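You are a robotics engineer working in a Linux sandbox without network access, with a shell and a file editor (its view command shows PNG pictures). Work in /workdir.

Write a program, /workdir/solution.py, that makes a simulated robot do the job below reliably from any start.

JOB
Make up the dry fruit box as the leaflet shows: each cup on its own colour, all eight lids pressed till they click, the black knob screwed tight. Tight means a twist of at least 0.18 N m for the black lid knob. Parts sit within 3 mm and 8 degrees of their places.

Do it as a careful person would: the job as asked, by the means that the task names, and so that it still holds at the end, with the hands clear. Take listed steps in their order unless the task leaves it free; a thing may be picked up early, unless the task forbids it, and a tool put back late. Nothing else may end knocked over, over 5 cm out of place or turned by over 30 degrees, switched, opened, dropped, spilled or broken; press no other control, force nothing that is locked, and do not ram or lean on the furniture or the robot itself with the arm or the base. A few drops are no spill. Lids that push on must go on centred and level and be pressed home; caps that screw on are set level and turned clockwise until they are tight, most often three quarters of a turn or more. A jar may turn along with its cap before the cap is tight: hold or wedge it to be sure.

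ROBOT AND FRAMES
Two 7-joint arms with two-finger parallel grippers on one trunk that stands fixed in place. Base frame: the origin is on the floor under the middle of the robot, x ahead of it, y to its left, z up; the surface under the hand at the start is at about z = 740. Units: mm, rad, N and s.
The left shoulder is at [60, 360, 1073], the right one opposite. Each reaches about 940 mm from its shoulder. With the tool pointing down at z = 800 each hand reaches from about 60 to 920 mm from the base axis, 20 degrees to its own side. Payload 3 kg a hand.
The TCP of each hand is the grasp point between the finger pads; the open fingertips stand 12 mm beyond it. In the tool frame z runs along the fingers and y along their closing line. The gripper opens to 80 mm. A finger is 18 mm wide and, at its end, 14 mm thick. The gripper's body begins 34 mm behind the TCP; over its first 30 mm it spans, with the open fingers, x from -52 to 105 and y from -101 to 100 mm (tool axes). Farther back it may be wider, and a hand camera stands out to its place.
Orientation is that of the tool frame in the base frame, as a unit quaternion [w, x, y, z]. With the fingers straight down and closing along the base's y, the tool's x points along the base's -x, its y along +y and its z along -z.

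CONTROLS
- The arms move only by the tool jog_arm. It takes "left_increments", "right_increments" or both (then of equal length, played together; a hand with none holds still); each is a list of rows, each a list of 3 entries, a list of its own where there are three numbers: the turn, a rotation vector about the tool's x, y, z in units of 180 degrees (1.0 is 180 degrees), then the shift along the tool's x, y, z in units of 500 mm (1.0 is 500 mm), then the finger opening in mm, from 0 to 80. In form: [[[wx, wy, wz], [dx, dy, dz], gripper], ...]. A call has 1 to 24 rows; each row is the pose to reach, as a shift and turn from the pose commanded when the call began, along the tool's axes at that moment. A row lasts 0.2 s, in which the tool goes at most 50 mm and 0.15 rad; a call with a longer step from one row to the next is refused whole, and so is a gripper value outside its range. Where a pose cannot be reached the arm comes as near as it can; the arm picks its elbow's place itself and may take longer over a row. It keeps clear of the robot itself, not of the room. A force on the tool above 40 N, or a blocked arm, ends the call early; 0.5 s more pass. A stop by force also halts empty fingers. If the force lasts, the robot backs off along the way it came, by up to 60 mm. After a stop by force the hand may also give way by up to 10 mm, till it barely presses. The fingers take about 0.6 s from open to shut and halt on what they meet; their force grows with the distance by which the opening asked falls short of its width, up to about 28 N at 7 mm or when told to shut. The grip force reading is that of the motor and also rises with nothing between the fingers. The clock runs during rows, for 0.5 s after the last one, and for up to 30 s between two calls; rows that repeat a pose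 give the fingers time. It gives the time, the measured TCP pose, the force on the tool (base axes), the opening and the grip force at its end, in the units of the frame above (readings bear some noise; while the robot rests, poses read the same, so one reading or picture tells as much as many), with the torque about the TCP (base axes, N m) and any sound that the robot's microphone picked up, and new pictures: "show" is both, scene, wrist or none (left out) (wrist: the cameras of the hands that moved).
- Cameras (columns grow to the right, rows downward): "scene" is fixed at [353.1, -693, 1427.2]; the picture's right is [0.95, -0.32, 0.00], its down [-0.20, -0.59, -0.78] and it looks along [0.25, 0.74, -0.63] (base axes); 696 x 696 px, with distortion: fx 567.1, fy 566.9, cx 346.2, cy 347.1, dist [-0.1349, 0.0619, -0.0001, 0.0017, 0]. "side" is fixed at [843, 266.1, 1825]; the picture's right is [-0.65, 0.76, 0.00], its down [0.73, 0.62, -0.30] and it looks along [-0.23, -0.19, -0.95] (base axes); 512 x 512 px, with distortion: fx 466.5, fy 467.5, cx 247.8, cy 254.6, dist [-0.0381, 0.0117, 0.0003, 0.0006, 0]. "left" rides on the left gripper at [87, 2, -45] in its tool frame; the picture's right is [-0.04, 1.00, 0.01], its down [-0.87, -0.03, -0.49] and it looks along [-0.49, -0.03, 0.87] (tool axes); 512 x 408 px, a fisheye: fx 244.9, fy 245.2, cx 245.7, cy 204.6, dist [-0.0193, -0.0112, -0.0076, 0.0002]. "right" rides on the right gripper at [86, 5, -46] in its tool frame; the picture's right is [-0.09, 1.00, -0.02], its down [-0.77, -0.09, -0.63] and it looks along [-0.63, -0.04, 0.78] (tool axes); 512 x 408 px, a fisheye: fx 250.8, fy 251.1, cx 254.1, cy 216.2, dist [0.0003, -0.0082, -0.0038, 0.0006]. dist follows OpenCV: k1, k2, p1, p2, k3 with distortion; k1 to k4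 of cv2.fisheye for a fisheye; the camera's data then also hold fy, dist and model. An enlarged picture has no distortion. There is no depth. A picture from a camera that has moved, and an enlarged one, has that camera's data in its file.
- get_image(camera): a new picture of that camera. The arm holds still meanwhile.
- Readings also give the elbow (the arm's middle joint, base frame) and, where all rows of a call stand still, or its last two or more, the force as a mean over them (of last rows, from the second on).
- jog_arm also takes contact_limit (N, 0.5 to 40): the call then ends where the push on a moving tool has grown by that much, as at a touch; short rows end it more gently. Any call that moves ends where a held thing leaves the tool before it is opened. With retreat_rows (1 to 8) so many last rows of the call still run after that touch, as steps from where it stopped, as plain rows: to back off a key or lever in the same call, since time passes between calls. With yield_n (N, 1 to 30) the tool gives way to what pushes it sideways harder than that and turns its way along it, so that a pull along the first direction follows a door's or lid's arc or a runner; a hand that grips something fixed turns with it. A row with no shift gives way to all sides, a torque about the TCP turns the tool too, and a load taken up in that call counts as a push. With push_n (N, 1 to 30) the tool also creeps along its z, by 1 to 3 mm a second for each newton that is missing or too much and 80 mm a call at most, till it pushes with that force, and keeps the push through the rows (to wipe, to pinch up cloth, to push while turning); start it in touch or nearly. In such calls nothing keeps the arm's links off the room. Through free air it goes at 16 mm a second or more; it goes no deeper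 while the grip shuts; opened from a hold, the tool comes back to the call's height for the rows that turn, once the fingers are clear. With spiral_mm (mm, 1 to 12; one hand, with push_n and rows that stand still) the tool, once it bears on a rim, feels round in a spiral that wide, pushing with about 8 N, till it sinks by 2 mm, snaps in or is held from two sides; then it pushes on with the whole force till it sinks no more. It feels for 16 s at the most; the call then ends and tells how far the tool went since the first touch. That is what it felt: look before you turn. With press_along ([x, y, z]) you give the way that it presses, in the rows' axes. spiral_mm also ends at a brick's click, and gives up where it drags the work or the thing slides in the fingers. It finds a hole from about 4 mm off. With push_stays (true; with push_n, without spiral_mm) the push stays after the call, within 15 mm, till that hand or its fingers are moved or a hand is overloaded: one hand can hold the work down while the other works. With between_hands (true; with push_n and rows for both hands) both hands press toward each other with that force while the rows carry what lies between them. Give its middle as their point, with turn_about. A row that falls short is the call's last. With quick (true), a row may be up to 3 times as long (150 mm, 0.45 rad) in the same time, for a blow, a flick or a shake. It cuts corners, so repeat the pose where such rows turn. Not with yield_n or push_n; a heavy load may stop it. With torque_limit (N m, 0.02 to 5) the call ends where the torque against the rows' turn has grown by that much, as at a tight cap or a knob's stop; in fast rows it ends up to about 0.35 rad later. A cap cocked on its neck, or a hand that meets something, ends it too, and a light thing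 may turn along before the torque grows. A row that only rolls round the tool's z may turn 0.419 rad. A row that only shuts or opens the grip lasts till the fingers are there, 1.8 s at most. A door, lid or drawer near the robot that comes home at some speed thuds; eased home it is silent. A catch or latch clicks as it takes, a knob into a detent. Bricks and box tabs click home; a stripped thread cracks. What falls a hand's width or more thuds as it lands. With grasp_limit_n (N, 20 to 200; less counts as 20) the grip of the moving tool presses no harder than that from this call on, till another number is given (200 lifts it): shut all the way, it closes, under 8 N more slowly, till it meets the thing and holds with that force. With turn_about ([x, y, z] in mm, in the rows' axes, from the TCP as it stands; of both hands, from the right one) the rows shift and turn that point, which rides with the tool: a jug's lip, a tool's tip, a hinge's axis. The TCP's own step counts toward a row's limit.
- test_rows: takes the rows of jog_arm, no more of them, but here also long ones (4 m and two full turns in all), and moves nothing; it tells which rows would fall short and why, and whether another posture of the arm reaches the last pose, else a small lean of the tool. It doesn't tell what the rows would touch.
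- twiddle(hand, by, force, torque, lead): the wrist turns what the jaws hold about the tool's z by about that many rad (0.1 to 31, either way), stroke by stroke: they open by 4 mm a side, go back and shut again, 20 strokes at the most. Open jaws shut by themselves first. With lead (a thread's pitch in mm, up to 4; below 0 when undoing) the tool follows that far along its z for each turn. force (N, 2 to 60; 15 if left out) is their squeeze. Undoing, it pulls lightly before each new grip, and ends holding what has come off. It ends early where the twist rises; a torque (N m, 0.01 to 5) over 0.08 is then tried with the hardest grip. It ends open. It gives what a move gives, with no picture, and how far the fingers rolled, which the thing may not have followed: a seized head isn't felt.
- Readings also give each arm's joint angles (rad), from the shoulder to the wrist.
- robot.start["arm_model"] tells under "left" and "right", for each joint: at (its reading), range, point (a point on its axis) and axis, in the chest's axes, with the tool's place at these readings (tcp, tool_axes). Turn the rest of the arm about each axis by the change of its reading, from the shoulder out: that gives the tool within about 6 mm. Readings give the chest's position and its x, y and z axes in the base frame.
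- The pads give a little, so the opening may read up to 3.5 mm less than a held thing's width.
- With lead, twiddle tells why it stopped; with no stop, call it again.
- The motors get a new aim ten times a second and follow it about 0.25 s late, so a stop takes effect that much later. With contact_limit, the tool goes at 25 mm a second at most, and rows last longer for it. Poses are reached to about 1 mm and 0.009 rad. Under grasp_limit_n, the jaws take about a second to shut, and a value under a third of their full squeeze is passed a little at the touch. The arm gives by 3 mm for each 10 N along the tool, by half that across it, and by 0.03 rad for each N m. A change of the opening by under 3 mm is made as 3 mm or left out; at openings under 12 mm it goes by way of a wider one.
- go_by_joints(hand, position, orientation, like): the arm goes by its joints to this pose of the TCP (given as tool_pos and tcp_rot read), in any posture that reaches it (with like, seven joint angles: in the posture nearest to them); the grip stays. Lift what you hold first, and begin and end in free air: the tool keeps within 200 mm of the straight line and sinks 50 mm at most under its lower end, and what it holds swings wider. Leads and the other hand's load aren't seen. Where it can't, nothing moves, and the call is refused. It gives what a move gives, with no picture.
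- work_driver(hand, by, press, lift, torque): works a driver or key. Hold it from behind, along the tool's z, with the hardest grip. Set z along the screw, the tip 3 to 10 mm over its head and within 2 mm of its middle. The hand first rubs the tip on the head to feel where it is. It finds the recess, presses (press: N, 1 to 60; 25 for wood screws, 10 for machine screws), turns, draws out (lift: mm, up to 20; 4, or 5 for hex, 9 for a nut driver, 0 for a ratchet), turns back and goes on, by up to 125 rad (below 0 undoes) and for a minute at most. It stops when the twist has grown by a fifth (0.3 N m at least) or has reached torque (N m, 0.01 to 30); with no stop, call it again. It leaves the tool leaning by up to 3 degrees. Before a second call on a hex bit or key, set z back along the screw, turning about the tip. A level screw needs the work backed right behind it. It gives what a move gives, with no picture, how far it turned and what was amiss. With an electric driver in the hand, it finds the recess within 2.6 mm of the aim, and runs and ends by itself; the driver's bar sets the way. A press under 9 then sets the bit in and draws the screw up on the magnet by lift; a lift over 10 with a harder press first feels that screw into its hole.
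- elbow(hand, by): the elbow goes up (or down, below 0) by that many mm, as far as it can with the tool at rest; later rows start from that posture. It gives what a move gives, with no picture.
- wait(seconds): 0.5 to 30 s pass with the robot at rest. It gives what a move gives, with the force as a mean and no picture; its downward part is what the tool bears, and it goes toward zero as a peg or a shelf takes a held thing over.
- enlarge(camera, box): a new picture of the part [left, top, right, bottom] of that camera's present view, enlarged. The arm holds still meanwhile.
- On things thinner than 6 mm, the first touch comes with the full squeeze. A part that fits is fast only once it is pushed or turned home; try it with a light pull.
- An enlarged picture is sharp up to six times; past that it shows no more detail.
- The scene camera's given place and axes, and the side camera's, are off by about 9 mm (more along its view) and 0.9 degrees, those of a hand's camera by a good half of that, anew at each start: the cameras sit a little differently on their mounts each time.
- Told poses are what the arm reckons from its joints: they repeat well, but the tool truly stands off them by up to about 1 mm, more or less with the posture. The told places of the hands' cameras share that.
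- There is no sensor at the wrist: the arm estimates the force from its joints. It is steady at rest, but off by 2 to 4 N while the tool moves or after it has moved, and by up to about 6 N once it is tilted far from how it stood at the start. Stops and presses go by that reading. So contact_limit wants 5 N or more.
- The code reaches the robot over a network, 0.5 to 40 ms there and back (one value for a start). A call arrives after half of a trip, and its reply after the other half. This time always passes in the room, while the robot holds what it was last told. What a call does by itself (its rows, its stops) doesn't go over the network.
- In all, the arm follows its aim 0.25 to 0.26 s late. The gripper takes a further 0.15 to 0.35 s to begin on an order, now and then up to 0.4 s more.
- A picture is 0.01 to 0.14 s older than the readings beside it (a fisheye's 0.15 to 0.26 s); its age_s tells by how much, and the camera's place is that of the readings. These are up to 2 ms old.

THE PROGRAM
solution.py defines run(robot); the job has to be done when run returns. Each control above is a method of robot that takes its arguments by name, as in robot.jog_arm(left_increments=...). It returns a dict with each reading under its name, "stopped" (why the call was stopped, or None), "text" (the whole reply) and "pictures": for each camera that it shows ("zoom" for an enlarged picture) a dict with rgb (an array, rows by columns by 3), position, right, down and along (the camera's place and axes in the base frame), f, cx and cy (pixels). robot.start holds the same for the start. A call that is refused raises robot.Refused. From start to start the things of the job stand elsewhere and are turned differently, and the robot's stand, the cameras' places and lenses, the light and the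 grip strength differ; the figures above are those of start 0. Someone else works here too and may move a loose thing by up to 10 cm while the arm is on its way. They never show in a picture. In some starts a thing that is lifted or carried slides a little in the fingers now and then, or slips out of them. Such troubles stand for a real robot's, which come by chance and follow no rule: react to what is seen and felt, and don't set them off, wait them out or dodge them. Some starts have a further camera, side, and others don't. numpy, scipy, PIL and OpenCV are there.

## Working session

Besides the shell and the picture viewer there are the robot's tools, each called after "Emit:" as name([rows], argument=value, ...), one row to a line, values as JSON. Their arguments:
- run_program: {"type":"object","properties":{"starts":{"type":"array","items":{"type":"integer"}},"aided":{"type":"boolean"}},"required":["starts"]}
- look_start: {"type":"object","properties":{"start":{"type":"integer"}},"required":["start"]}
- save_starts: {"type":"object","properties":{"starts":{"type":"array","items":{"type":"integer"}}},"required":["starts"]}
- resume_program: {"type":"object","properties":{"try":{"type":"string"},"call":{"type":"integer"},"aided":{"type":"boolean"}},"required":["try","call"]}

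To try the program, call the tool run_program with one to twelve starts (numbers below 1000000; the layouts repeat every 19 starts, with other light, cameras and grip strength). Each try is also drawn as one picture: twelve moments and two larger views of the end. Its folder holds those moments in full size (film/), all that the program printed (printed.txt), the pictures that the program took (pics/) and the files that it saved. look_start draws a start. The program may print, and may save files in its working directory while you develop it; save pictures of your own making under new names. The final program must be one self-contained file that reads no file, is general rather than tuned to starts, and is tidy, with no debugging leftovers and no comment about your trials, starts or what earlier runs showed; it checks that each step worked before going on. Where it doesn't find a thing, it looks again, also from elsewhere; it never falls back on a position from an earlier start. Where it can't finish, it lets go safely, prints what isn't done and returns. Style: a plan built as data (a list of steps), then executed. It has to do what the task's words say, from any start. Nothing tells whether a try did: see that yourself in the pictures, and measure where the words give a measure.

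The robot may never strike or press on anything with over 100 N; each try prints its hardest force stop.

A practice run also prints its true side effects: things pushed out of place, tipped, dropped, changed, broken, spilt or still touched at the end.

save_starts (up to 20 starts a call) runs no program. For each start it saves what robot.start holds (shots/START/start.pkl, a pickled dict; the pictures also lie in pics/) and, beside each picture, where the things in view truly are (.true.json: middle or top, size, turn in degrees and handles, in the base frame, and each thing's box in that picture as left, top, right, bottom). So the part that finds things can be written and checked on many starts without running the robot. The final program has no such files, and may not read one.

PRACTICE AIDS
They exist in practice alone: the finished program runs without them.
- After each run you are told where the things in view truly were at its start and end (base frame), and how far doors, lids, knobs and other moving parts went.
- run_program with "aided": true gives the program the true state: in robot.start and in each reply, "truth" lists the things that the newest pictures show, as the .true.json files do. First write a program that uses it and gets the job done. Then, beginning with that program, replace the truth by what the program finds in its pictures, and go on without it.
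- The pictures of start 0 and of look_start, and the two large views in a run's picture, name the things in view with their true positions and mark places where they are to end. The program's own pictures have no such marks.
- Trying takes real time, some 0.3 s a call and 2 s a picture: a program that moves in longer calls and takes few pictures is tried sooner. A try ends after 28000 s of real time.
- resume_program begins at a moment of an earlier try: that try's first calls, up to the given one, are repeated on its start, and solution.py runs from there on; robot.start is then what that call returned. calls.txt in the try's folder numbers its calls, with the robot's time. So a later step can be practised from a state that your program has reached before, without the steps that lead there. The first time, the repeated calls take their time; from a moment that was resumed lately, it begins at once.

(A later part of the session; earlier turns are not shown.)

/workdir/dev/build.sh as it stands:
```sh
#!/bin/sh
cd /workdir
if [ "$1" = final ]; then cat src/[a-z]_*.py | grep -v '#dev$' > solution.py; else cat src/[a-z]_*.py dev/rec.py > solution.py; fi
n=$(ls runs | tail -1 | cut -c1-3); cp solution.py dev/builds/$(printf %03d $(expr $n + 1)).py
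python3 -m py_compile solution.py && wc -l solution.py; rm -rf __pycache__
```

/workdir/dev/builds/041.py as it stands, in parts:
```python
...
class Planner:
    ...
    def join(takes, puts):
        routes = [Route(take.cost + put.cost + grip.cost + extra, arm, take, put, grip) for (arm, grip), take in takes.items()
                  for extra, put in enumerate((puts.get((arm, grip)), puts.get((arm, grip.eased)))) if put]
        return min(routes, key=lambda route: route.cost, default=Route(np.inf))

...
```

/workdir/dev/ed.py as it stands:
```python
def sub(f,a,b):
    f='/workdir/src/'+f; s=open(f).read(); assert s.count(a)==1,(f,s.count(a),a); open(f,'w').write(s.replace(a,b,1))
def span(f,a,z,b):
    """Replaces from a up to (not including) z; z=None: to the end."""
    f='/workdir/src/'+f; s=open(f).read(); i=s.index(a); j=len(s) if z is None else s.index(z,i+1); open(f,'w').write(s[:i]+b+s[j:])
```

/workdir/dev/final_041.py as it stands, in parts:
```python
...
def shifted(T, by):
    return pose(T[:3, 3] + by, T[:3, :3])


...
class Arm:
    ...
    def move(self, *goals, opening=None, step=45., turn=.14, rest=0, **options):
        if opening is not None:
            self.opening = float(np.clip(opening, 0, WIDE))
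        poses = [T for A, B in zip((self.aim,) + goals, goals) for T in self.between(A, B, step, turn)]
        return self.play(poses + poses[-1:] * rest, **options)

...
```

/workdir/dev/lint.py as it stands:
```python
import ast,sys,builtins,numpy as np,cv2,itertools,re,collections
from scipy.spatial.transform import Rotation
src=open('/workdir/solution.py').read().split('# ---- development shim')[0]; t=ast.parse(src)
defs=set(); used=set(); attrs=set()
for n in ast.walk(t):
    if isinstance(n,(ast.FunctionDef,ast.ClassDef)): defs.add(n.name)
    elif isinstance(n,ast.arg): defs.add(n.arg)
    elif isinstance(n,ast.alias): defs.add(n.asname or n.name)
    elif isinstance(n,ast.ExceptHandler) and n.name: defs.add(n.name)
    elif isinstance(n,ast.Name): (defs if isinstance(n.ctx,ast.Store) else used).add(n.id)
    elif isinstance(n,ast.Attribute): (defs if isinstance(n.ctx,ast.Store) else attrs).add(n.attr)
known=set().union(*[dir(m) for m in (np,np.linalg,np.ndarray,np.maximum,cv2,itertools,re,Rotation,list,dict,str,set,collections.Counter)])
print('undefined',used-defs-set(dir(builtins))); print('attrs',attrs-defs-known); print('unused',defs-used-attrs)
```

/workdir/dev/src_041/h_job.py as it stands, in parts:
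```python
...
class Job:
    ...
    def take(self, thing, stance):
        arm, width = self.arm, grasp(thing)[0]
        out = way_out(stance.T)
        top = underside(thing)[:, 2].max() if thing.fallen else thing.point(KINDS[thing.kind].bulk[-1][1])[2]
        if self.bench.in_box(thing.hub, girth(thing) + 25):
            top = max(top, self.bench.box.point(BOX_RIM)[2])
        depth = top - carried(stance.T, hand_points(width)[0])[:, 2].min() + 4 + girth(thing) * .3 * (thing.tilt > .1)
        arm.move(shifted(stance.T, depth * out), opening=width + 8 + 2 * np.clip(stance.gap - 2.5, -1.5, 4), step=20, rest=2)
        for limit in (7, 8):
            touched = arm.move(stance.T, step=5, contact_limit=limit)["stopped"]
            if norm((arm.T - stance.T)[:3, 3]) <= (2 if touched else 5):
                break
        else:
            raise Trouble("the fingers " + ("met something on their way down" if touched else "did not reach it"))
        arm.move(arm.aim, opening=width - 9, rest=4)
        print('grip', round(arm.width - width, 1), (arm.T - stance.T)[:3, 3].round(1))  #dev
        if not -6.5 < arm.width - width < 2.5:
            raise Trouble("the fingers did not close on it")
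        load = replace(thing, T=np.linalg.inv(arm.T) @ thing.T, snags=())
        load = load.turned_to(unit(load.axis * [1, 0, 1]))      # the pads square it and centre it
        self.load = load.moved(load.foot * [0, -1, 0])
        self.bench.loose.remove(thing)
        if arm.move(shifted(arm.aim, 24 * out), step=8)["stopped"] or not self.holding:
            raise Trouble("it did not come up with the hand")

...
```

Emit:
resume_program(try="041_start60029", call=264)

```text
start 60029: the program ran to its end; ended at 453 s after 0 calls; force stops 0; side effects: none; picture: runs/044_start60029/film.png
truly, at the start (base frame, mm): red cashew cup middle [603.0, -212.0, 765.0], turned -70.0 degrees; blue almond cup middle [690.0, -275.0, 765.0], turned 64.0 degrees; yellow raisin cup middle [482.0, -343.0, 765.0], turned -26.0 degrees; purple pistachio cup middle [499.0, -211.0, 765.0], turned -165.0 degrees; orange cardamom cup middle [688.0, -465.0, 765.0], turned -42.0 degrees; green melon seed cup middle [610.0, -304.0, 765.0], turned -151.0 degrees; white date cup middle [576.0, -383.0, 765.0], turned 148.0 degrees; brass knob collar middle [423.0, -131.0, 749.0], turned -105.0 degrees; small clear cup lid middle [716.0, 62.0, 760.0], turned 138.0 degrees; small clear cup lid middle [632.0, 69.0, 760.0], turned -74.0 degrees; small clear cup lid middle [523.0, 268.0, 760.0], turned -134.0 degrees; small clear cup lid middle [523.0, 188.0, 760.0], turned 57.0 degrees; small clear cup lid middle [531.0, 114.0, 760.0], turned -57.0 degrees; small clear cup lid middle [496.0, 10.0, 760.0], turned 52.0 degrees; small clear cup lid middle [479.0, -84.0, 760.0], turned 118.0 degrees; large window lid middle [683.0, 209.0, 765.0], turned -142.0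 degrees
truly, at the end (base frame, mm): red cashew cup middle [639.0, -79.0, 769.0], turned -130.0 degrees; blue almond cup middle [702.0, -84.0, 769.0], turned 89.0 degrees; yellow raisin cup middle [666.0, -137.0, 769.0], turned 80.0 degrees; purple pistachio cup middle [602.0, -132.0, 769.0], turned -121.0 degrees; orange cardamom cup middle [575.0, -74.0, 769.0], turned -64.0 degrees; green melon seed cup middle [610.0, -304.0, 765.0], turned -151.0 degrees; white date cup middle [576.0, -383.0, 765.0], turned 148.0 degrees; brass knob collar middle [423.0, -131.0, 749.0], turned -105.0 degrees; small clear cup lid middle [702.0, -84.0, 793.0], turned -93.0 degrees; small clear cup lid middle [639.0, -79.0, 793.0], turned 14.0 degrees; small clear cup lid middle [523.0, 268.0, 760.0], turned -134.0 degrees; small clear cup lid middle [523.0, 188.0, 760.0], turned 57.0 degrees; small clear cup lid middle [575.0, -74.0, 793.0], turned -74.0 degrees; small clear cup lid middle [602.0, -132.0, 793.0], turned 79.0 degrees; small clear cup lid middle [666.0, -137.0, 793.0], turned 52.0 degrees; large window lid middle [683.0, 209.0, 765.0], turned -142.0 degrees
[]
```

Emit:
resume_program(try="041_start60034", call=361)

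```text
start 60034: the program ran to its end; ended at 596 s after 0 calls; force stops 0; side effects: none; picture: runs/045_start60034/film.png
truly, at the start (base frame, mm): red cashew cup middle [625.0, -288.0, 768.0], turned 10.0 degrees; blue almond cup middle [727.0, -24.0, 768.0], turned 123.0 degrees; yellow raisin cup middle [543.0, -140.0, 768.0], turned 70.0 degrees; purple pistachio cup middle [529.0, -73.0, 768.0], turned 40.0 degrees; orange cardamom cup middle [752.0, -240.0, 768.0], turned 132.0 degrees; green melon seed cup middle [600.0, -51.0, 768.0], turned -88.0 degrees; white date cup middle [641.0, -223.0, 768.0], turned -48.0 degrees; brass knob collar middle [475.0, -180.0, 757.0], turned 22.0 degrees; small clear cup lid middle [664.0, 262.0, 763.0], turned 18.0 degrees; small clear cup lid middle [568.0, 258.0, 763.0], turned -63.0 degrees; small clear cup lid middle [345.0, 514.0, 758.0], turned -163.0 degrees; small clear cup lid middle [451.0, 376.0, 763.0], turned 154.0 degrees; small clear cup lid middle [448.0, 294.0, 763.0], turned -6.0 degrees; small clear cup lid middle [482.0, 175.0, 763.0], turned 112.0 degrees; small clear cup lid middle [447.0, 100.0, 763.0], turned 144.0 degrees; large window lid middle [582.0, 443.0, 768.0], turned -170.0 degrees
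truly, at the end (base frame, mm): red cashew cup middle [617.0, 122.0, 772.0], turned -17.0 degrees; blue almond cup middle [678.0, 133.0, 772.0], turned 141.0 degrees; yellow raisin cup middle [656.0, 75.0, 772.0], turned 44.0 degrees; purple pistachio cup middle [596.0, 65.0, 772.0], turned 94.0 degrees; orange cardamom cup middle [556.0, 111.0, 772.0], turned 130.0 degrees; green melon seed cup middle [577.0, 170.0, 772.0], turned -110.0 degrees; white date cup middle [638.0, 180.0, 772.0], turned 30.0 degrees; brass knob collar middle [475.0, -180.0, 757.0], turned 22.0 degrees; small clear cup lid middle [656.0, 75.0, 795.0], turned 137.0 degrees; small clear cup lid middle [678.0, 133.0, 795.0], turned -13.0 degrees; small clear cup lid middle [577.0, 170.0, 795.0], turned -124.0 degrees; small clear cup lid middle [638.0, 180.0, 795.0], turned -169.0 degrees; small clear cup lid middle [556.0, 111.0, 795.0], turned -11.0 degrees; small clear cup lid middle [617.0, 122.0, 795.0], turned 119.0 degrees; small clear cup lid middle [596.0, 65.0, 795.0], turned 175.0 degrees; large window lid middle [617.0, 122.0, 819.0], turned -175.0 degrees
[]
```

Emit:
resume_program(try="041_start60034", call=255)

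```text
start 60034: the program ran to its end; ended at 419 s after 0 calls; force stops 0; side effects: none; picture: runs/046_start60034/film.png
truly, at the start (base frame, mm): red cashew cup middle [625.0, -288.0, 768.0], turned 10.0 degrees; blue almond cup middle [727.0, -24.0, 768.0], turned 123.0 degrees; yellow raisin cup middle [543.0, -140.0, 768.0], turned 70.0 degrees; purple pistachio cup middle [529.0, -73.0, 768.0], turned 40.0 degrees; orange cardamom cup middle [752.0, -240.0, 768.0], turned 132.0 degrees; green melon seed cup middle [600.0, -51.0, 768.0], turned -88.0 degrees; white date cup middle [641.0, -223.0, 768.0], turned -48.0 degrees; brass knob collar middle [475.0, -180.0, 757.0], turned 22.0 degrees; small clear cup lid middle [664.0, 262.0, 763.0], turned 18.0 degrees; small clear cup lid middle [568.0, 258.0, 763.0], turned -63.0 degrees; small clear cup lid middle [345.0, 514.0, 758.0], turned -163.0 degrees; small clear cup lid middle [451.0, 376.0, 763.0], turned 154.0 degrees; small clear cup lid middle [448.0, 294.0, 763.0], turned -6.0 degrees; small clear cup lid middle [482.0, 175.0, 763.0], turned 112.0 degrees; small clear cup lid middle [447.0, 100.0, 763.0], turned 144.0 degrees; large window lid middle [582.0, 443.0, 768.0], turned -170.0 degrees
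truly, at the end (base frame, mm): red cashew cup middle [616.0, 123.0, 772.0], turned -16.0 degrees; blue almond cup middle [677.0, 133.0, 772.0], turned 141.0 degrees; yellow raisin cup middle [656.0, 75.0, 772.0], turned 44.0 degrees; purple pistachio cup middle [595.0, 65.0, 772.0], turned 94.0 degrees; orange cardamom cup middle [556.0, 111.0, 772.0], turned 130.0 degrees; green melon seed cup middle [600.0, -51.0, 768.0], turned -88.0 degrees; white date cup middle [641.0, -223.0, 768.0], turned -48.0 degrees; brass knob collar middle [475.0, -180.0, 757.0], turned 22.0 degrees; small clear cup lid middle [656.0, 75.0, 795.0], turned 137.0 degrees; small clear cup lid middle [677.0, 133.0, 795.0], turned -13.0 degrees; small clear cup lid middle [345.0, 514.0, 758.0], turned -163.0 degrees; small clear cup lid middle [451.0, 376.0, 763.0], turned 154.0 degrees; small clear cup lid middle [556.0, 111.0, 795.0], turned -11.0 degrees; small clear cup lid middle [616.0, 123.0, 795.0], turned 119.0 degrees; small clear cup lid middle [595.0, 65.0, 795.0], turned 176.0 degrees; large window lid middle [582.0, 443.0, 768.0], turned -170.0 degrees
[]
```

```bash
cd /workdir; cat solution.py; cmp dev/final_041.py runs/041_start60029/solution.py && echo "final_041 is the file that was tried"; sed -n 343,400p runs/041_start60029/calls.txt | awk '{printf "%s:%.1f%s ", $1, $2-t, ($4=="jog_arm"?"":"["$4"]"); t=$2}'; echo; sed -n 361,416p runs/041_start60034/calls.txt | awk '{printf "%s:%.1f%s ", $1, $2-t, ($4=="jog_arm"?"":"["$4"]"); t=$2}'
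```

```text
def run(robot):
    print([l for l in robot.start["text"].splitlines() if "stop" in l or "heard" in l or l.startswith("t:")])
final_041 is the file that was tried
343:585.9[enlarge] 344:2.7 345:0.0[enlarge] 346:2.0 347:1.5 348:1.9 349:1.1 350:3.1 351:0.0[get_image] 352:0.1[get_image] 353:1.5 354:0.9 355:2.3 356:1.6 357:2.9 358:2.5 359:1.5 360:1.3 361:0.0[get_image] 362:2.7 363:0.0[enlarge] 364:1.6 365:1.3 366:1.9 367:1.1 368:3.2 369:0.0[enlarge] 370:0.0[get_image] 371:0.1[enlarge] 372:1.3 373:0.9 374:3.4 375:1.1 376:1.9 377:1.3 378:1.1 379:0.0[enlarge] 380:0.1[get_image] 381:4.4 382:2.7 383:0.0[enlarge] 384:1.9 385:1.7 386:1.9 387:1.1 388:4.4 389:0.0[enlarge] 390:0.1[get_image] 391:0.1[enlarge] 392:2.3 393:1.3 394:0.9 395:2.0 396:1.4 397:3.3 398:62.1[twiddle] 399:64.0[twiddle] 400:0.7 
361:595.7[get_image] 362:4.4 363:4.0 364:0.1[enlarge] 365:1.6 366:1.3 367:1.9 368:1.3 369:3.7 370:0.0[enlarge] 371:0.1[get_image] 372:0.1[enlarge] 373:1.3 374:0.9 375:3.3 376:1.7 377:1.3 378:1.1 379:0.0[enlarge] 380:0.1[get_image] 381:3.2 382:0.0[enlarge] 383:1.8 384:1.5 385:1.9 386:1.1 387:4.3 388:0.0[enlarge] 389:0.2[get_image] 390:0.0[enlarge] 391:2.1 392:1.3 393:0.9 394:2.1 395:1.7 396:3.3 397:69.3[twiddle] 398:66.3[twiddle] 399:48.2[twiddle] 400:0.7 401:0.7 402:0.7 403:0.7 404:0.7 405:0.7 406:0.7 407:0.7 408:2.3 409:0.7 410:0.8 411:0.7 412:2.5 413:1.3 414:1.1 415:0.0[enlarge] 416:5.3 
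```

Emit:
resume_program(try="041_start60029", call=376)

```text
start 60029: the program ran to its end; ended at 633 s after 0 calls; force stops 0; side effects: df cover is still touched; picture: runs/047_start60029/film.png
truly, at the start (base frame, mm): red cashew cup middle [603.0, -212.0, 765.0], turned -70.0 degrees; blue almond cup middle [690.0, -275.0, 765.0], turned 64.0 degrees; yellow raisin cup middle [482.0, -343.0, 765.0], turned -26.0 degrees; purple pistachio cup middle [499.0, -211.0, 765.0], turned -165.0 degrees; orange cardamom cup middle [688.0, -465.0, 765.0], turned -42.0 degrees; green melon seed cup middle [610.0, -304.0, 765.0], turned -151.0 degrees; white date cup middle [576.0, -383.0, 765.0], turned 148.0 degrees; brass knob collar middle [423.0, -131.0, 749.0], turned -105.0 degrees; small clear cup lid middle [716.0, 62.0, 760.0], turned 138.0 degrees; small clear cup lid middle [632.0, 69.0, 760.0], turned -74.0 degrees; small clear cup lid middle [523.0, 268.0, 760.0], turned -134.0 degrees; small clear cup lid middle [523.0, 188.0, 760.0], turned 57.0 degrees; small clear cup lid middle [531.0, 114.0, 760.0], turned -57.0 degrees; small clear cup lid middle [496.0, 10.0, 760.0], turned 52.0 degrees; small clear cup lid middle [479.0, -84.0, 760.0], turned 118.0 degrees; large window lid middle [683.0, 209.0, 765.0], turned -142.0 degrees
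truly, at the end (base frame, mm): red cashew cup middle [640.0, -77.0, 769.0], turned -131.0 degrees; blue almond cup middle [703.0, -82.0, 769.0], turned 88.0 degrees; yellow raisin cup middle [666.0, -135.0, 769.0], turned 79.0 degrees; purple pistachio cup middle [602.0, -129.0, 769.0], turned -121.0 degrees; orange cardamom cup middle [576.0, -72.0, 769.0], turned -64.0 degrees; green melon seed cup middle [612.0, -20.0, 769.0], turned -47.0 degrees; white date cup middle [676.0, -25.0, 769.0], turned -153.0 degrees; brass knob collar middle [639.0, -78.0, 821.0], turned -87.0 degrees; small clear cup lid middle [703.0, -82.0, 793.0], turned -94.0 degrees; small clear cup lid middle [640.0, -77.0, 793.0], turned 14.0 degrees; small clear cup lid middle [612.0, -20.0, 793.0], turned -173.0 degrees; small clear cup lid middle [676.0, -25.0, 793.0], turned 73.0 degrees; small clear cup lid middle [576.0, -72.0, 793.0], turned -75.0 degrees; small clear cup lid middle [602.0, -129.0, 793.0], turned 78.0 degrees; small clear cup lid middle [666.0, -135.0, 793.0], turned 52.0 degrees; large window lid middle [639.0, -77.0, 818.0], turned -148.0 degrees
['t: 633.3']
```

Emit:
resume_program(try="041_start60034", call=399)

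```text
start 60034: the program ran to its end; ended at 826 s after 0 calls; force stops 1, the hardest at 40 N; side effects: none; picture: runs/048_start60034/film.png
truly, at the start (base frame, mm): red cashew cup middle [625.0, -288.0, 768.0], turned 10.0 degrees; blue almond cup middle [727.0, -24.0, 768.0], turned 123.0 degrees; yellow raisin cup middle [543.0, -140.0, 768.0], turned 70.0 degrees; purple pistachio cup middle [529.0, -73.0, 768.0], turned 40.0 degrees; orange cardamom cup middle [752.0, -240.0, 768.0], turned 132.0 degrees; green melon seed cup middle [600.0, -51.0, 768.0], turned -88.0 degrees; white date cup middle [641.0, -223.0, 768.0], turned -48.0 degrees; brass knob collar middle [475.0, -180.0, 757.0], turned 22.0 degrees; small clear cup lid middle [664.0, 262.0, 763.0], turned 18.0 degrees; small clear cup lid middle [568.0, 258.0, 763.0], turned -63.0 degrees; small clear cup lid middle [345.0, 514.0, 758.0], turned -163.0 degrees; small clear cup lid middle [451.0, 376.0, 763.0], turned 154.0 degrees; small clear cup lid middle [448.0, 294.0, 763.0], turned -6.0 degrees; small clear cup lid middle [482.0, 175.0, 763.0], turned 112.0 degrees; small clear cup lid middle [447.0, 100.0, 763.0], turned 144.0 degrees; large window lid middle [582.0, 443.0, 768.0], turned -170.0 degrees
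truly, at the end (base frame, mm): red cashew cup middle [619.0, 122.0, 772.0], turned -17.0 degrees; blue almond cup middle [679.0, 132.0, 772.0], turned 141.0 degrees; yellow raisin cup middle [658.0, 74.0, 772.0], turned 45.0 degrees; purple pistachio cup middle [598.0, 63.0, 772.0], turned 93.0 degrees; orange cardamom cup middle [557.0, 111.0, 772.0], turned 130.0 degrees; green melon seed cup middle [579.0, 169.0, 772.0], turned -112.0 degrees; white date cup middle [640.0, 180.0, 772.0], turned 30.0 degrees; brass knob collar middle [619.0, 122.0, 822.0], turned 17.0 degrees; small clear cup lid middle [658.0, 74.0, 795.0], turned 137.0 degrees; small clear cup lid middle [679.0, 132.0, 795.0], turned -13.0 degrees; small clear cup lid middle [579.0, 169.0, 795.0], turned -125.0 degrees; small clear cup lid middle [640.0, 180.0, 795.0], turned -169.0 degrees; small clear cup lid middle [557.0, 111.0, 795.0], turned -11.0 degrees; small clear cup lid middle [619.0, 122.0, 795.0], turned 118.0 degrees; small clear cup lid middle [598.0, 63.0, 795.0], turned 175.0 degrees; large window lid middle [618.0, 122.0, 819.0], turned -175.0 degrees
['t: 826.3', 'stops so far: 1, the hardest at 40 N', 'stopped: the twist at the wrist rose to the torque asked for']
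```

Emit:
resume_program(try="041_start60029", call=386)

```text
start 60029: the program ran to its end; ended at 648 s after 0 calls; force stops 1, the hardest at 40 N; side effects: df knob is still touched; picture: runs/049_start60029/film.png
truly, at the start (base frame, mm): red cashew cup middle [603.0, -212.0, 765.0], turned -70.0 degrees; blue almond cup middle [690.0, -275.0, 765.0], turned 64.0 degrees; yellow raisin cup middle [482.0, -343.0, 765.0], turned -26.0 degrees; purple pistachio cup middle [499.0, -211.0, 765.0], turned -165.0 degrees; orange cardamom cup middle [688.0, -465.0, 765.0], turned -42.0 degrees; green melon seed cup middle [610.0, -304.0, 765.0], turned -151.0 degrees; white date cup middle [576.0, -383.0, 765.0], turned 148.0 degrees; brass knob collar middle [423.0, -131.0, 749.0], turned -105.0 degrees; small clear cup lid middle [716.0, 62.0, 760.0], turned 138.0 degrees; small clear cup lid middle [632.0, 69.0, 760.0], turned -74.0 degrees; small clear cup lid middle [523.0, 268.0, 760.0], turned -134.0 degrees; small clear cup lid middle [523.0, 188.0, 760.0], turned 57.0 degrees; small clear cup lid middle [531.0, 114.0, 760.0], turned -57.0 degrees; small clear cup lid middle [496.0, 10.0, 760.0], turned 52.0 degrees; small clear cup lid middle [479.0, -84.0, 760.0], turned 118.0 degrees; large window lid middle [683.0, 209.0, 765.0], turned -142.0 degrees
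truly, at the end (base frame, mm): red cashew cup middle [639.0, -77.0, 769.0], turned -131.0 degrees; blue almond cup middle [703.0, -82.0, 769.0], turned 88.0 degrees; yellow raisin cup middle [666.0, -135.0, 769.0], turned 79.0 degrees; purple pistachio cup middle [602.0, -129.0, 769.0], turned -121.0 degrees; orange cardamom cup middle [576.0, -72.0, 769.0], turned -64.0 degrees; green melon seed cup middle [612.0, -20.0, 769.0], turned -47.0 degrees; white date cup middle [676.0, -25.0, 769.0], turned -153.0 degrees; brass knob collar middle [639.0, -78.0, 821.0], turned -87.0 degrees; small clear cup lid middle [703.0, -82.0, 793.0], turned -94.0 degrees; small clear cup lid middle [639.0, -77.0, 793.0], turned 14.0 degrees; small clear cup lid middle [612.0, -20.0, 793.0], turned -173.0 degrees; small clear cup lid middle [676.0, -25.0, 793.0], turned 73.0 degrees; small clear cup lid middle [576.0, -72.0, 793.0], turned -75.0 degrees; small clear cup lid middle [602.0, -129.0, 793.0], turned 78.0 degrees; small clear cup lid middle [666.0, -135.0, 793.0], turned 52.0 degrees; large window lid middle [639.0, -77.0, 818.0], turned -148.0 degrees
['t: 648.4', 'stops so far: 1, the hardest at 40 N']
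```

Emit:
resume_program(try="041_start60034", call=385)

```text
start 60034: the program ran to its end; ended at 632 s after 0 calls; force stops 1, the hardest at 40 N; side effects: df knob is still touched; picture: runs/050_start60034/film.png
truly, at the start (base frame, mm): red cashew cup middle [625.0, -288.0, 768.0], turned 10.0 degrees; blue almond cup middle [727.0, -24.0, 768.0], turned 123.0 degrees; yellow raisin cup middle [543.0, -140.0, 768.0], turned 70.0 degrees; purple pistachio cup middle [529.0, -73.0, 768.0], turned 40.0 degrees; orange cardamom cup middle [752.0, -240.0, 768.0], turned 132.0 degrees; green melon seed cup middle [600.0, -51.0, 768.0], turned -88.0 degrees; white date cup middle [641.0, -223.0, 768.0], turned -48.0 degrees; brass knob collar middle [475.0, -180.0, 757.0], turned 22.0 degrees; small clear cup lid middle [664.0, 262.0, 763.0], turned 18.0 degrees; small clear cup lid middle [568.0, 258.0, 763.0], turned -63.0 degrees; small clear cup lid middle [345.0, 514.0, 758.0], turned -163.0 degrees; small clear cup lid middle [451.0, 376.0, 763.0], turned 154.0 degrees; small clear cup lid middle [448.0, 294.0, 763.0], turned -6.0 degrees; small clear cup lid middle [482.0, 175.0, 763.0], turned 112.0 degrees; small clear cup lid middle [447.0, 100.0, 763.0], turned 144.0 degrees; large window lid middle [582.0, 443.0, 768.0], turned -170.0 degrees
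truly, at the end (base frame, mm): red cashew cup middle [617.0, 122.0, 772.0], turned -17.0 degrees; blue almond cup middle [678.0, 133.0, 772.0], turned 141.0 degrees; yellow raisin cup middle [656.0, 75.0, 772.0], turned 44.0 degrees; purple pistachio cup middle [596.0, 65.0, 772.0], turned 94.0 degrees; orange cardamom cup middle [556.0, 111.0, 772.0], turned 130.0 degrees; green melon seed cup middle [577.0, 170.0, 772.0], turned -110.0 degrees; white date cup middle [638.0, 180.0, 772.0], turned 30.0 degrees; brass knob collar middle [617.0, 122.0, 822.0], turned 17.0 degrees; small clear cup lid middle [656.0, 75.0, 795.0], turned 137.0 degrees; small clear cup lid middle [678.0, 133.0, 795.0], turned -13.0 degrees; small clear cup lid middle [577.0, 170.0, 795.0], turned -124.0 degrees; small clear cup lid middle [638.0, 180.0, 795.0], turned -169.0 degrees; small clear cup lid middle [556.0, 111.0, 795.0], turned -11.0 degrees; small clear cup lid middle [617.0, 122.0, 795.0], turned 119.0 degrees; small clear cup lid middle [596.0, 65.0, 795.0], turned 175.0 degrees; large window lid middle [617.0, 122.0, 819.0], turned -175.0 degrees
['t: 632.3', 'stops so far: 1, the hardest at 40 N']
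```

Emit:
resume_program(try="041_start60029", call=378)

```text
start 60029: the program ran to its end; ended at 636 s after 0 calls; force stops 0; side effects: none; picture: runs/051_start60029/film.png
truly, at the start (base frame, mm): red cashew cup middle [603.0, -212.0, 765.0], turned -70.0 degrees; blue almond cup middle [690.0, -275.0, 765.0], turned 64.0 degrees; yellow raisin cup middle [482.0, -343.0, 765.0], turned -26.0 degrees; purple pistachio cup middle [499.0, -211.0, 765.0], turned -165.0 degrees; orange cardamom cup middle [688.0, -465.0, 765.0], turned -42.0 degrees; green melon seed cup middle [610.0, -304.0, 765.0], turned -151.0 degrees; white date cup middle [576.0, -383.0, 765.0], turned 148.0 degrees; brass knob collar middle [423.0, -131.0, 749.0], turned -105.0 degrees; small clear cup lid middle [716.0, 62.0, 760.0], turned 138.0 degrees; small clear cup lid middle [632.0, 69.0, 760.0], turned -74.0 degrees; small clear cup lid middle [523.0, 268.0, 760.0], turned -134.0 degrees; small clear cup lid middle [523.0, 188.0, 760.0], turned 57.0 degrees; small clear cup lid middle [531.0, 114.0, 760.0], turned -57.0 degrees; small clear cup lid middle [496.0, 10.0, 760.0], turned 52.0 degrees; small clear cup lid middle [479.0, -84.0, 760.0], turned 118.0 degrees; large window lid middle [683.0, 209.0, 765.0], turned -142.0 degrees
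truly, at the end (base frame, mm): red cashew cup middle [639.0, -77.0, 769.0], turned -131.0 degrees; blue almond cup middle [703.0, -82.0, 769.0], turned 88.0 degrees; yellow raisin cup middle [666.0, -135.0, 769.0], turned 79.0 degrees; purple pistachio cup middle [602.0, -129.0, 769.0], turned -121.0 degrees; orange cardamom cup middle [576.0, -72.0, 769.0], turned -64.0 degrees; green melon seed cup middle [612.0, -20.0, 769.0], turned -47.0 degrees; white date cup middle [676.0, -25.0, 769.0], turned -153.0 degrees; brass knob collar middle [639.0, -78.0, 821.0], turned -87.0 degrees; small clear cup lid middle [703.0, -82.0, 793.0], turned -94.0 degrees; small clear cup lid middle [639.0, -77.0, 793.0], turned 14.0 degrees; small clear cup lid middle [612.0, -20.0, 793.0], turned -173.0 degrees; small clear cup lid middle [676.0, -25.0, 793.0], turned 73.0 degrees; small clear cup lid middle [576.0, -72.0, 793.0], turned -75.0 degrees; small clear cup lid middle [602.0, -129.0, 793.0], turned 78.0 degrees; small clear cup lid middle [666.0, -135.0, 793.0], turned 52.0 degrees; large window lid middle [639.0, -77.0, 818.0], turned -148.0 degrees
['t: 635.7']
```

Emit:
resume_program(try="041_start60034", call=376)

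```text
start 60034: the program ran to its end; ended at 621 s after 0 calls; force stops 1, the hardest at 40 N; side effects: df cover is still touched; picture: runs/052_start60034/film.png
truly, at the start (base frame, mm): red cashew cup middle [625.0, -288.0, 768.0], turned 10.0 degrees; blue almond cup middle [727.0, -24.0, 768.0], turned 123.0 degrees; yellow raisin cup middle [543.0, -140.0, 768.0], turned 70.0 degrees; purple pistachio cup middle [529.0, -73.0, 768.0], turned 40.0 degrees; orange cardamom cup middle [752.0, -240.0, 768.0], turned 132.0 degrees; green melon seed cup middle [600.0, -51.0, 768.0], turned -88.0 degrees; white date cup middle [641.0, -223.0, 768.0], turned -48.0 degrees; brass knob collar middle [475.0, -180.0, 757.0], turned 22.0 degrees; small clear cup lid middle [664.0, 262.0, 763.0], turned 18.0 degrees; small clear cup lid middle [568.0, 258.0, 763.0], turned -63.0 degrees; small clear cup lid middle [345.0, 514.0, 758.0], turned -163.0 degrees; small clear cup lid middle [451.0, 376.0, 763.0], turned 154.0 degrees; small clear cup lid middle [448.0, 294.0, 763.0], turned -6.0 degrees; small clear cup lid middle [482.0, 175.0, 763.0], turned 112.0 degrees; small clear cup lid middle [447.0, 100.0, 763.0], turned 144.0 degrees; large window lid middle [582.0, 443.0, 768.0], turned -170.0 degrees
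truly, at the end (base frame, mm): red cashew cup middle [617.0, 122.0, 772.0], turned -17.0 degrees; blue almond cup middle [678.0, 133.0, 772.0], turned 141.0 degrees; yellow raisin cup middle [656.0, 75.0, 772.0], turned 44.0 degrees; purple pistachio cup middle [596.0, 65.0, 772.0], turned 94.0 degrees; orange cardamom cup middle [556.0, 111.0, 772.0], turned 130.0 degrees; green melon seed cup middle [577.0, 170.0, 772.0], turned -110.0 degrees; white date cup middle [638.0, 180.0, 772.0], turned 30.0 degrees; brass knob collar middle [617.0, 122.0, 822.0], turned 17.0 degrees; small clear cup lid middle [656.0, 75.0, 795.0], turned 137.0 degrees; small clear cup lid middle [678.0, 133.0, 795.0], turned -13.0 degrees; small clear cup lid middle [577.0, 170.0, 795.0], turned -124.0 degrees; small clear cup lid middle [638.0, 180.0, 795.0], turned -169.0 degrees; small clear cup lid middle [556.0, 111.0, 795.0], turned -11.0 degrees; small clear cup lid middle [617.0, 122.0, 795.0], turned 119.0 degrees; small clear cup lid middle [596.0, 65.0, 795.0], turned 175.0 degrees; large window lid middle [617.0, 122.0, 819.0], turned -175.0 degrees
['t: 621.4', 'stops so far: 1, the hardest at 40 N']
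```

Emit:
resume_program(try="041_start60029", call=381)

```text
start 60029: the program ran to its end; ended at 640 s after 0 calls; force stops 0; side effects: none; picture: runs/053_start60029/film.png
truly, at the start (base frame, mm): red cashew cup middle [603.0, -212.0, 765.0], turned -70.0 degrees; blue almond cup middle [690.0, -275.0, 765.0], turned 64.0 degrees; yellow raisin cup middle [482.0, -343.0, 765.0], turned -26.0 degrees; purple pistachio cup middle [499.0, -211.0, 765.0], turned -165.0 degrees; orange cardamom cup middle [688.0, -465.0, 765.0], turned -42.0 degrees; green melon seed cup middle [610.0, -304.0, 765.0], turned -151.0 degrees; white date cup middle [576.0, -383.0, 765.0], turned 148.0 degrees; brass knob collar middle [423.0, -131.0, 749.0], turned -105.0 degrees; small clear cup lid middle [716.0, 62.0, 760.0], turned 138.0 degrees; small clear cup lid middle [632.0, 69.0, 760.0], turned -74.0 degrees; small clear cup lid middle [523.0, 268.0, 760.0], turned -134.0 degrees; small clear cup lid middle [523.0, 188.0, 760.0], turned 57.0 degrees; small clear cup lid middle [531.0, 114.0, 760.0], turned -57.0 degrees; small clear cup lid middle [496.0, 10.0, 760.0], turned 52.0 degrees; small clear cup lid middle [479.0, -84.0, 760.0], turned 118.0 degrees; large window lid middle [683.0, 209.0, 765.0], turned -142.0 degrees
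truly, at the end (base frame, mm): red cashew cup middle [639.0, -77.0, 769.0], turned -131.0 degrees; blue almond cup middle [703.0, -82.0, 769.0], turned 88.0 degrees; yellow raisin cup middle [666.0, -135.0, 769.0], turned 79.0 degrees; purple pistachio cup middle [602.0, -129.0, 769.0], turned -121.0 degrees; orange cardamom cup middle [576.0, -72.0, 769.0], turned -64.0 degrees; green melon seed cup middle [612.0, -20.0, 769.0], turned -47.0 degrees; white date cup middle [676.0, -25.0, 769.0], turned -153.0 degrees; brass knob collar middle [639.0, -78.0, 821.0], turned -87.0 degrees; small clear cup lid middle [703.0, -82.0, 793.0], turned -94.0 degrees; small clear cup lid middle [639.0, -77.0, 793.0], turned 14.0 degrees; small clear cup lid middle [612.0, -20.0, 793.0], turned -173.0 degrees; small clear cup lid middle [676.0, -25.0, 793.0], turned 73.0 degrees; small clear cup lid middle [576.0, -72.0, 793.0], turned -75.0 degrees; small clear cup lid middle [602.0, -129.0, 793.0], turned 78.0 degrees; small clear cup lid middle [666.0, -135.0, 793.0], turned 52.0 degrees; large window lid middle [639.0, -77.0, 818.0], turned -148.0 degrees
['t: 640.2']
```

Emit:
resume_program(try="041_start60034", call=366)

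```text
start 60034: the program ran to its end; ended at 607 s after 0 calls; force stops 1, the hardest at 40 N; side effects: none; picture: runs/054_start60034/film.png
truly, at the start (base frame, mm): red cashew cup middle [625.0, -288.0, 768.0], turned 10.0 degrees; blue almond cup middle [727.0, -24.0, 768.0], turned 123.0 degrees; yellow raisin cup middle [543.0, -140.0, 768.0], turned 70.0 degrees; purple pistachio cup middle [529.0, -73.0, 768.0], turned 40.0 degrees; orange cardamom cup middle [752.0, -240.0, 768.0], turned 132.0 degrees; green melon seed cup middle [600.0, -51.0, 768.0], turned -88.0 degrees; white date cup middle [641.0, -223.0, 768.0], turned -48.0 degrees; brass knob collar middle [475.0, -180.0, 757.0], turned 22.0 degrees; small clear cup lid middle [664.0, 262.0, 763.0], turned 18.0 degrees; small clear cup lid middle [568.0, 258.0, 763.0], turned -63.0 degrees; small clear cup lid middle [345.0, 514.0, 758.0], turned -163.0 degrees; small clear cup lid middle [451.0, 376.0, 763.0], turned 154.0 degrees; small clear cup lid middle [448.0, 294.0, 763.0], turned -6.0 degrees; small clear cup lid middle [482.0, 175.0, 763.0], turned 112.0 degrees; small clear cup lid middle [447.0, 100.0, 763.0], turned 144.0 degrees; large window lid middle [582.0, 443.0, 768.0], turned -170.0 degrees
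truly, at the end (base frame, mm): red cashew cup middle [617.0, 122.0, 772.0], turned -17.0 degrees; blue almond cup middle [678.0, 133.0, 772.0], turned 141.0 degrees; yellow raisin cup middle [656.0, 75.0, 772.0], turned 44.0 degrees; purple pistachio cup middle [596.0, 65.0, 772.0], turned 94.0 degrees; orange cardamom cup middle [556.0, 111.0, 772.0], turned 130.0 degrees; green melon seed cup middle [577.0, 170.0, 772.0], turned -110.0 degrees; white date cup middle [638.0, 180.0, 772.0], turned 30.0 degrees; brass knob collar middle [475.0, -180.0, 757.0], turned 22.0 degrees; small clear cup lid middle [656.0, 75.0, 795.0], turned 137.0 degrees; small clear cup lid middle [678.0, 133.0, 795.0], turned -13.0 degrees; small clear cup lid middle [577.0, 170.0, 795.0], turned -124.0 degrees; small clear cup lid middle [638.0, 180.0, 795.0], turned -169.0 degrees; small clear cup lid middle [556.0, 111.0, 795.0], turned -11.0 degrees; small clear cup lid middle [617.0, 122.0, 795.0], turned 119.0 degrees; small clear cup lid middle [596.0, 65.0, 795.0], turned 175.0 degrees; large window lid middle [617.0, 122.0, 819.0], turned -175.0 degrees
['t: 607.1', 'stops so far: 1, the hardest at 40 N', 'stopped in row 3 (right hand): the force on the tool passed its limit at 40 N (the readings are from after the stop); the commanded pose is now the measured one']
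```

```bash
cd /workdir; cat > solution.py <<'EOF'
def run(robot):
    print("\n".join(l for l in robot.start["text"].splitlines() if l.startswith(("right", "stop", "heard", "t:"))))
    robot.get_image(camera="right")
    robot.get_image(camera="scene")
EOF
```

```text
(no output)
```

Emit:
resume_program(try="041_start60034", call=366)

```text
start 60034: the program ran to its end; ended at 607 s after 2 calls; force stops 1, the hardest at 40 N; side effects: none; picture: runs/055_start60034/film.png
truly, at the start (base frame, mm): red cashew cup middle [625.0, -288.0, 768.0], turned 10.0 degrees; blue almond cup middle [727.0, -24.0, 768.0], turned 123.0 degrees; yellow raisin cup middle [543.0, -140.0, 768.0], turned 70.0 degrees; purple pistachio cup middle [529.0, -73.0, 768.0], turned 40.0 degrees; orange cardamom cup middle [752.0, -240.0, 768.0], turned 132.0 degrees; green melon seed cup middle [600.0, -51.0, 768.0], turned -88.0 degrees; white date cup middle [641.0, -223.0, 768.0], turned -48.0 degrees; brass knob collar middle [475.0, -180.0, 757.0], turned 22.0 degrees; small clear cup lid middle [664.0, 262.0, 763.0], turned 18.0 degrees; small clear cup lid middle [568.0, 258.0, 763.0], turned -63.0 degrees; small clear cup lid middle [345.0, 514.0, 758.0], turned -163.0 degrees; small clear cup lid middle [451.0, 376.0, 763.0], turned 154.0 degrees; small clear cup lid middle [448.0, 294.0, 763.0], turned -6.0 degrees; small clear cup lid middle [482.0, 175.0, 763.0], turned 112.0 degrees; small clear cup lid middle [447.0, 100.0, 763.0], turned 144.0 degrees; large window lid middle [582.0, 443.0, 768.0], turned -170.0 degrees
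truly, at the end (base frame, mm): red cashew cup middle [617.0, 122.0, 772.0], turned -17.0 degrees; blue almond cup middle [678.0, 133.0, 772.0], turned 141.0 degrees; yellow raisin cup middle [656.0, 75.0, 772.0], turned 44.0 degrees; purple pistachio cup middle [596.0, 65.0, 772.0], turned 94.0 degrees; orange cardamom cup middle [556.0, 111.0, 772.0], turned 130.0 degrees; green melon seed cup middle [577.0, 170.0, 772.0], turned -110.0 degrees; white date cup middle [638.0, 180.0, 772.0], turned 30.0 degrees; brass knob collar middle [475.0, -180.0, 757.0], turned 22.0 degrees; small clear cup lid middle [656.0, 75.0, 795.0], turned 137.0 degrees; small clear cup lid middle [678.0, 133.0, 795.0], turned -13.0 degrees; small clear cup lid middle [577.0, 170.0, 795.0], turned -124.0 degrees; small clear cup lid middle [638.0, 180.0, 795.0], turned -169.0 degrees; small clear cup lid middle [556.0, 111.0, 795.0], turned -11.0 degrees; small clear cup lid middle [617.0, 122.0, 795.0], turned 119.0 degrees; small clear cup lid middle [596.0, 65.0, 795.0], turned 175.0 degrees; large window lid middle [617.0, 122.0, 819.0], turned -175.0 degrees
t: 607.1
right_tool_pos: [476.6, -180.1, 763.6]
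right_tcp_rot: [0.002, -0.039, 0.999, 0.0]
right_wrist_force: [-1.0, 0.1, 0.6]
right_torque: [0.09, -0.12, 0.09]
right_gripper_width: 49.9
right_grip_force: 0.0
right_joint angles: [-1.758, -0.661, 2.334, 2.41, 1.131, 0.511, -0.459]
right_elbow: [163.1, -136.1, 1286.9]
right joints allow a turn about the tool's z of: [2.618, -3.491]
stops so far: 1, the hardest at 40 N
stopped in row 3 (right hand): the force on the tool passed its limit at 40 N (the readings are from after the stop); the commanded pose is now the measured one
```

Emit:
resume_program(try="041_start60029", call=385)

```text
start 60029: the program ran to its end; ended at 647 s after 2 calls; force stops 1, the hardest at 40 N; side effects: none; picture: runs/056_start60029/film.png
truly, at the start (base frame, mm): red cashew cup middle [603.0, -212.0, 765.0], turned -70.0 degrees; blue almond cup middle [690.0, -275.0, 765.0], turned 64.0 degrees; yellow raisin cup middle [482.0, -343.0, 765.0], turned -26.0 degrees; purple pistachio cup middle [499.0, -211.0, 765.0], turned -165.0 degrees; orange cardamom cup middle [688.0, -465.0, 765.0], turned -42.0 degrees; green melon seed cup middle [610.0, -304.0, 765.0], turned -151.0 degrees; white date cup middle [576.0, -383.0, 765.0], turned 148.0 degrees; brass knob collar middle [423.0, -131.0, 749.0], turned -105.0 degrees; small clear cup lid middle [716.0, 62.0, 760.0], turned 138.0 degrees; small clear cup lid middle [632.0, 69.0, 760.0], turned -74.0 degrees; small clear cup lid middle [523.0, 268.0, 760.0], turned -134.0 degrees; small clear cup lid middle [523.0, 188.0, 760.0], turned 57.0 degrees; small clear cup lid middle [531.0, 114.0, 760.0], turned -57.0 degrees; small clear cup lid middle [496.0, 10.0, 760.0], turned 52.0 degrees;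 small clear cup lid middle [479.0, -84.0, 760.0], turned 118.0 degrees; large window lid middle [683.0, 209.0, 765.0], turned -142.0 degrees
truly, at the end (base frame, mm): red cashew cup middle [639.0, -77.0, 769.0], turned -131.0 degrees; blue almond cup middle [703.0, -82.0, 769.0], turned 88.0 degrees; yellow raisin cup middle [666.0, -135.0, 769.0], turned 79.0 degrees; purple pistachio cup middle [602.0, -129.0, 769.0], turned -121.0 degrees; orange cardamom cup middle [576.0, -72.0, 769.0], turned -64.0 degrees; green melon seed cup middle [612.0, -20.0, 769.0], turned -47.0 degrees; white date cup middle [676.0, -25.0, 769.0], turned -153.0 degrees; brass knob collar middle [639.0, -78.0, 821.0], turned -87.0 degrees; small clear cup lid middle [703.0, -82.0, 793.0], turned -94.0 degrees; small clear cup lid middle [639.0, -77.0, 793.0], turned 14.0 degrees; small clear cup lid middle [612.0, -20.0, 793.0], turned -173.0 degrees; small clear cup lid middle [676.0, -25.0, 793.0], turned 73.0 degrees; small clear cup lid middle [576.0, -72.0, 793.0], turned -75.0 degrees; small clear cup lid middle [602.0, -129.0, 793.0], turned 78.0 degrees; small clear cup lid middle [666.0, -135.0, 793.0], turned 52.0 degrees; large window lid middle [639.0, -77.0, 818.0], turned -148.0 degrees
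t: 646.5
right_tool_pos: [508.7, -470.1, 760.4]
right_tcp_rot: [0.001, 0.033, 0.999, 0.001]
right_wrist_force: [0.4, 1.7, 0.3]
right_torque: [-0.12, 0.16, 0.21]
right_gripper_width: 51.5
right_grip_force: 0.1
right_joint angles: [-0.232, 0.44, -0.005, 2.482, 0.023, 0.22, -0.192]
right_elbow: [263.1, -408.9, 1324.0]
right joints allow a turn about the tool's z of: [3.142, -4.363]
stops so far: 1, the hardest at 40 N
stopped in row 5 (right hand): the force on the tool passed its limit at 40 N (the readings are from after the stop); the commanded pose is now the measured one
```

```bash
cd /workdir; cp dev/final_041.py solution.py; ls runs/055*/pics runs/056*/pics | tail -14; python3 - <<'EOF'
import glob
from PIL import Image
W=Image.new('RGB',(1400,558))
for i,d in enumerate(('055','056')):
    f=sorted(glob.glob(f'runs/{d}*/pics/*right.png'))[-1]
    W.paste(Image.open(f).convert('RGB').resize((700,558),Image.BICUBIC),(700*i,0))
W.save('/tmp/m.png')
EOF
```

```text
runs/055_start60034/pics:
415_right.json
415_right.png
416_scene.json
416_scene.png

runs/056_start60029/pics:
436_right.json
436_right.png
437_scene.json
437_scene.png
```

View /tmp/m.png

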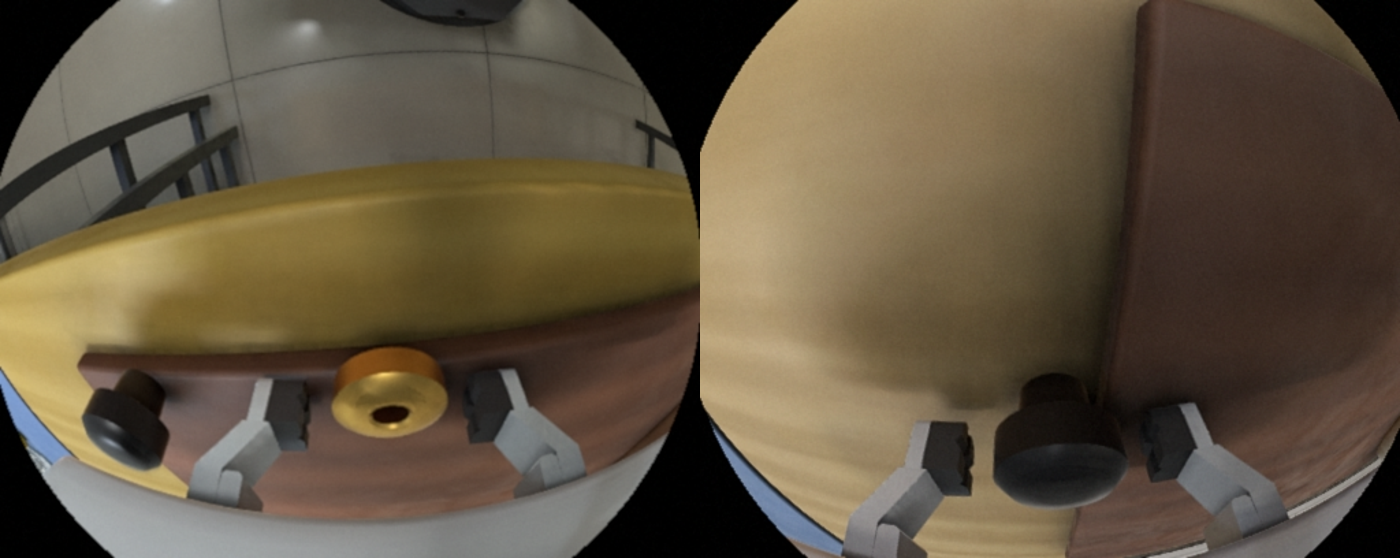

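```bash
cd /workdir/dev; python3 - <<'EOF'
from ed import *
sub('h_job.py','''        for limit in (7, 8):
            touched = arm.move(stance.T, step=5, contact_limit=limit)["stopped"]
''','''        easing = [shifted(stance.T, height * out) for height in (5, 3, 1.8, .8, 0)]     # the tips may end close to the board
        for limit in (7, 8):
            touched = arm.move(*easing, step=5, contact_limit=limit)["stopped"]
''')
EOF
cd ..; dev/build.sh final; python3 dev/lint.py; cp solution.py dev/final_057.py; rm -rf dev/src_057; cp -r src dev/src_057; diff dev/final_041.py solution.py
```

```text
1702 solution.py
undefined set()
attrs {'enlarge', 'jog_arm', 'get_image', 'Refused'}
unused {'__init__', '_', 'slip_on', 'screw_on', '__str__', 'click_on', 'set_in', 'run'}
1472a1473
>         easing = [shifted(stance.T, height * out) for height in (5, 3, 1.8, .8, 0)]     # the tips may end close to the board
1474c1475
<             touched = arm.move(stance.T, step=5, contact_limit=limit)["stopped"]
---
>             touched = arm.move(*easing, step=5, contact_limit=limit)["stopped"]
```

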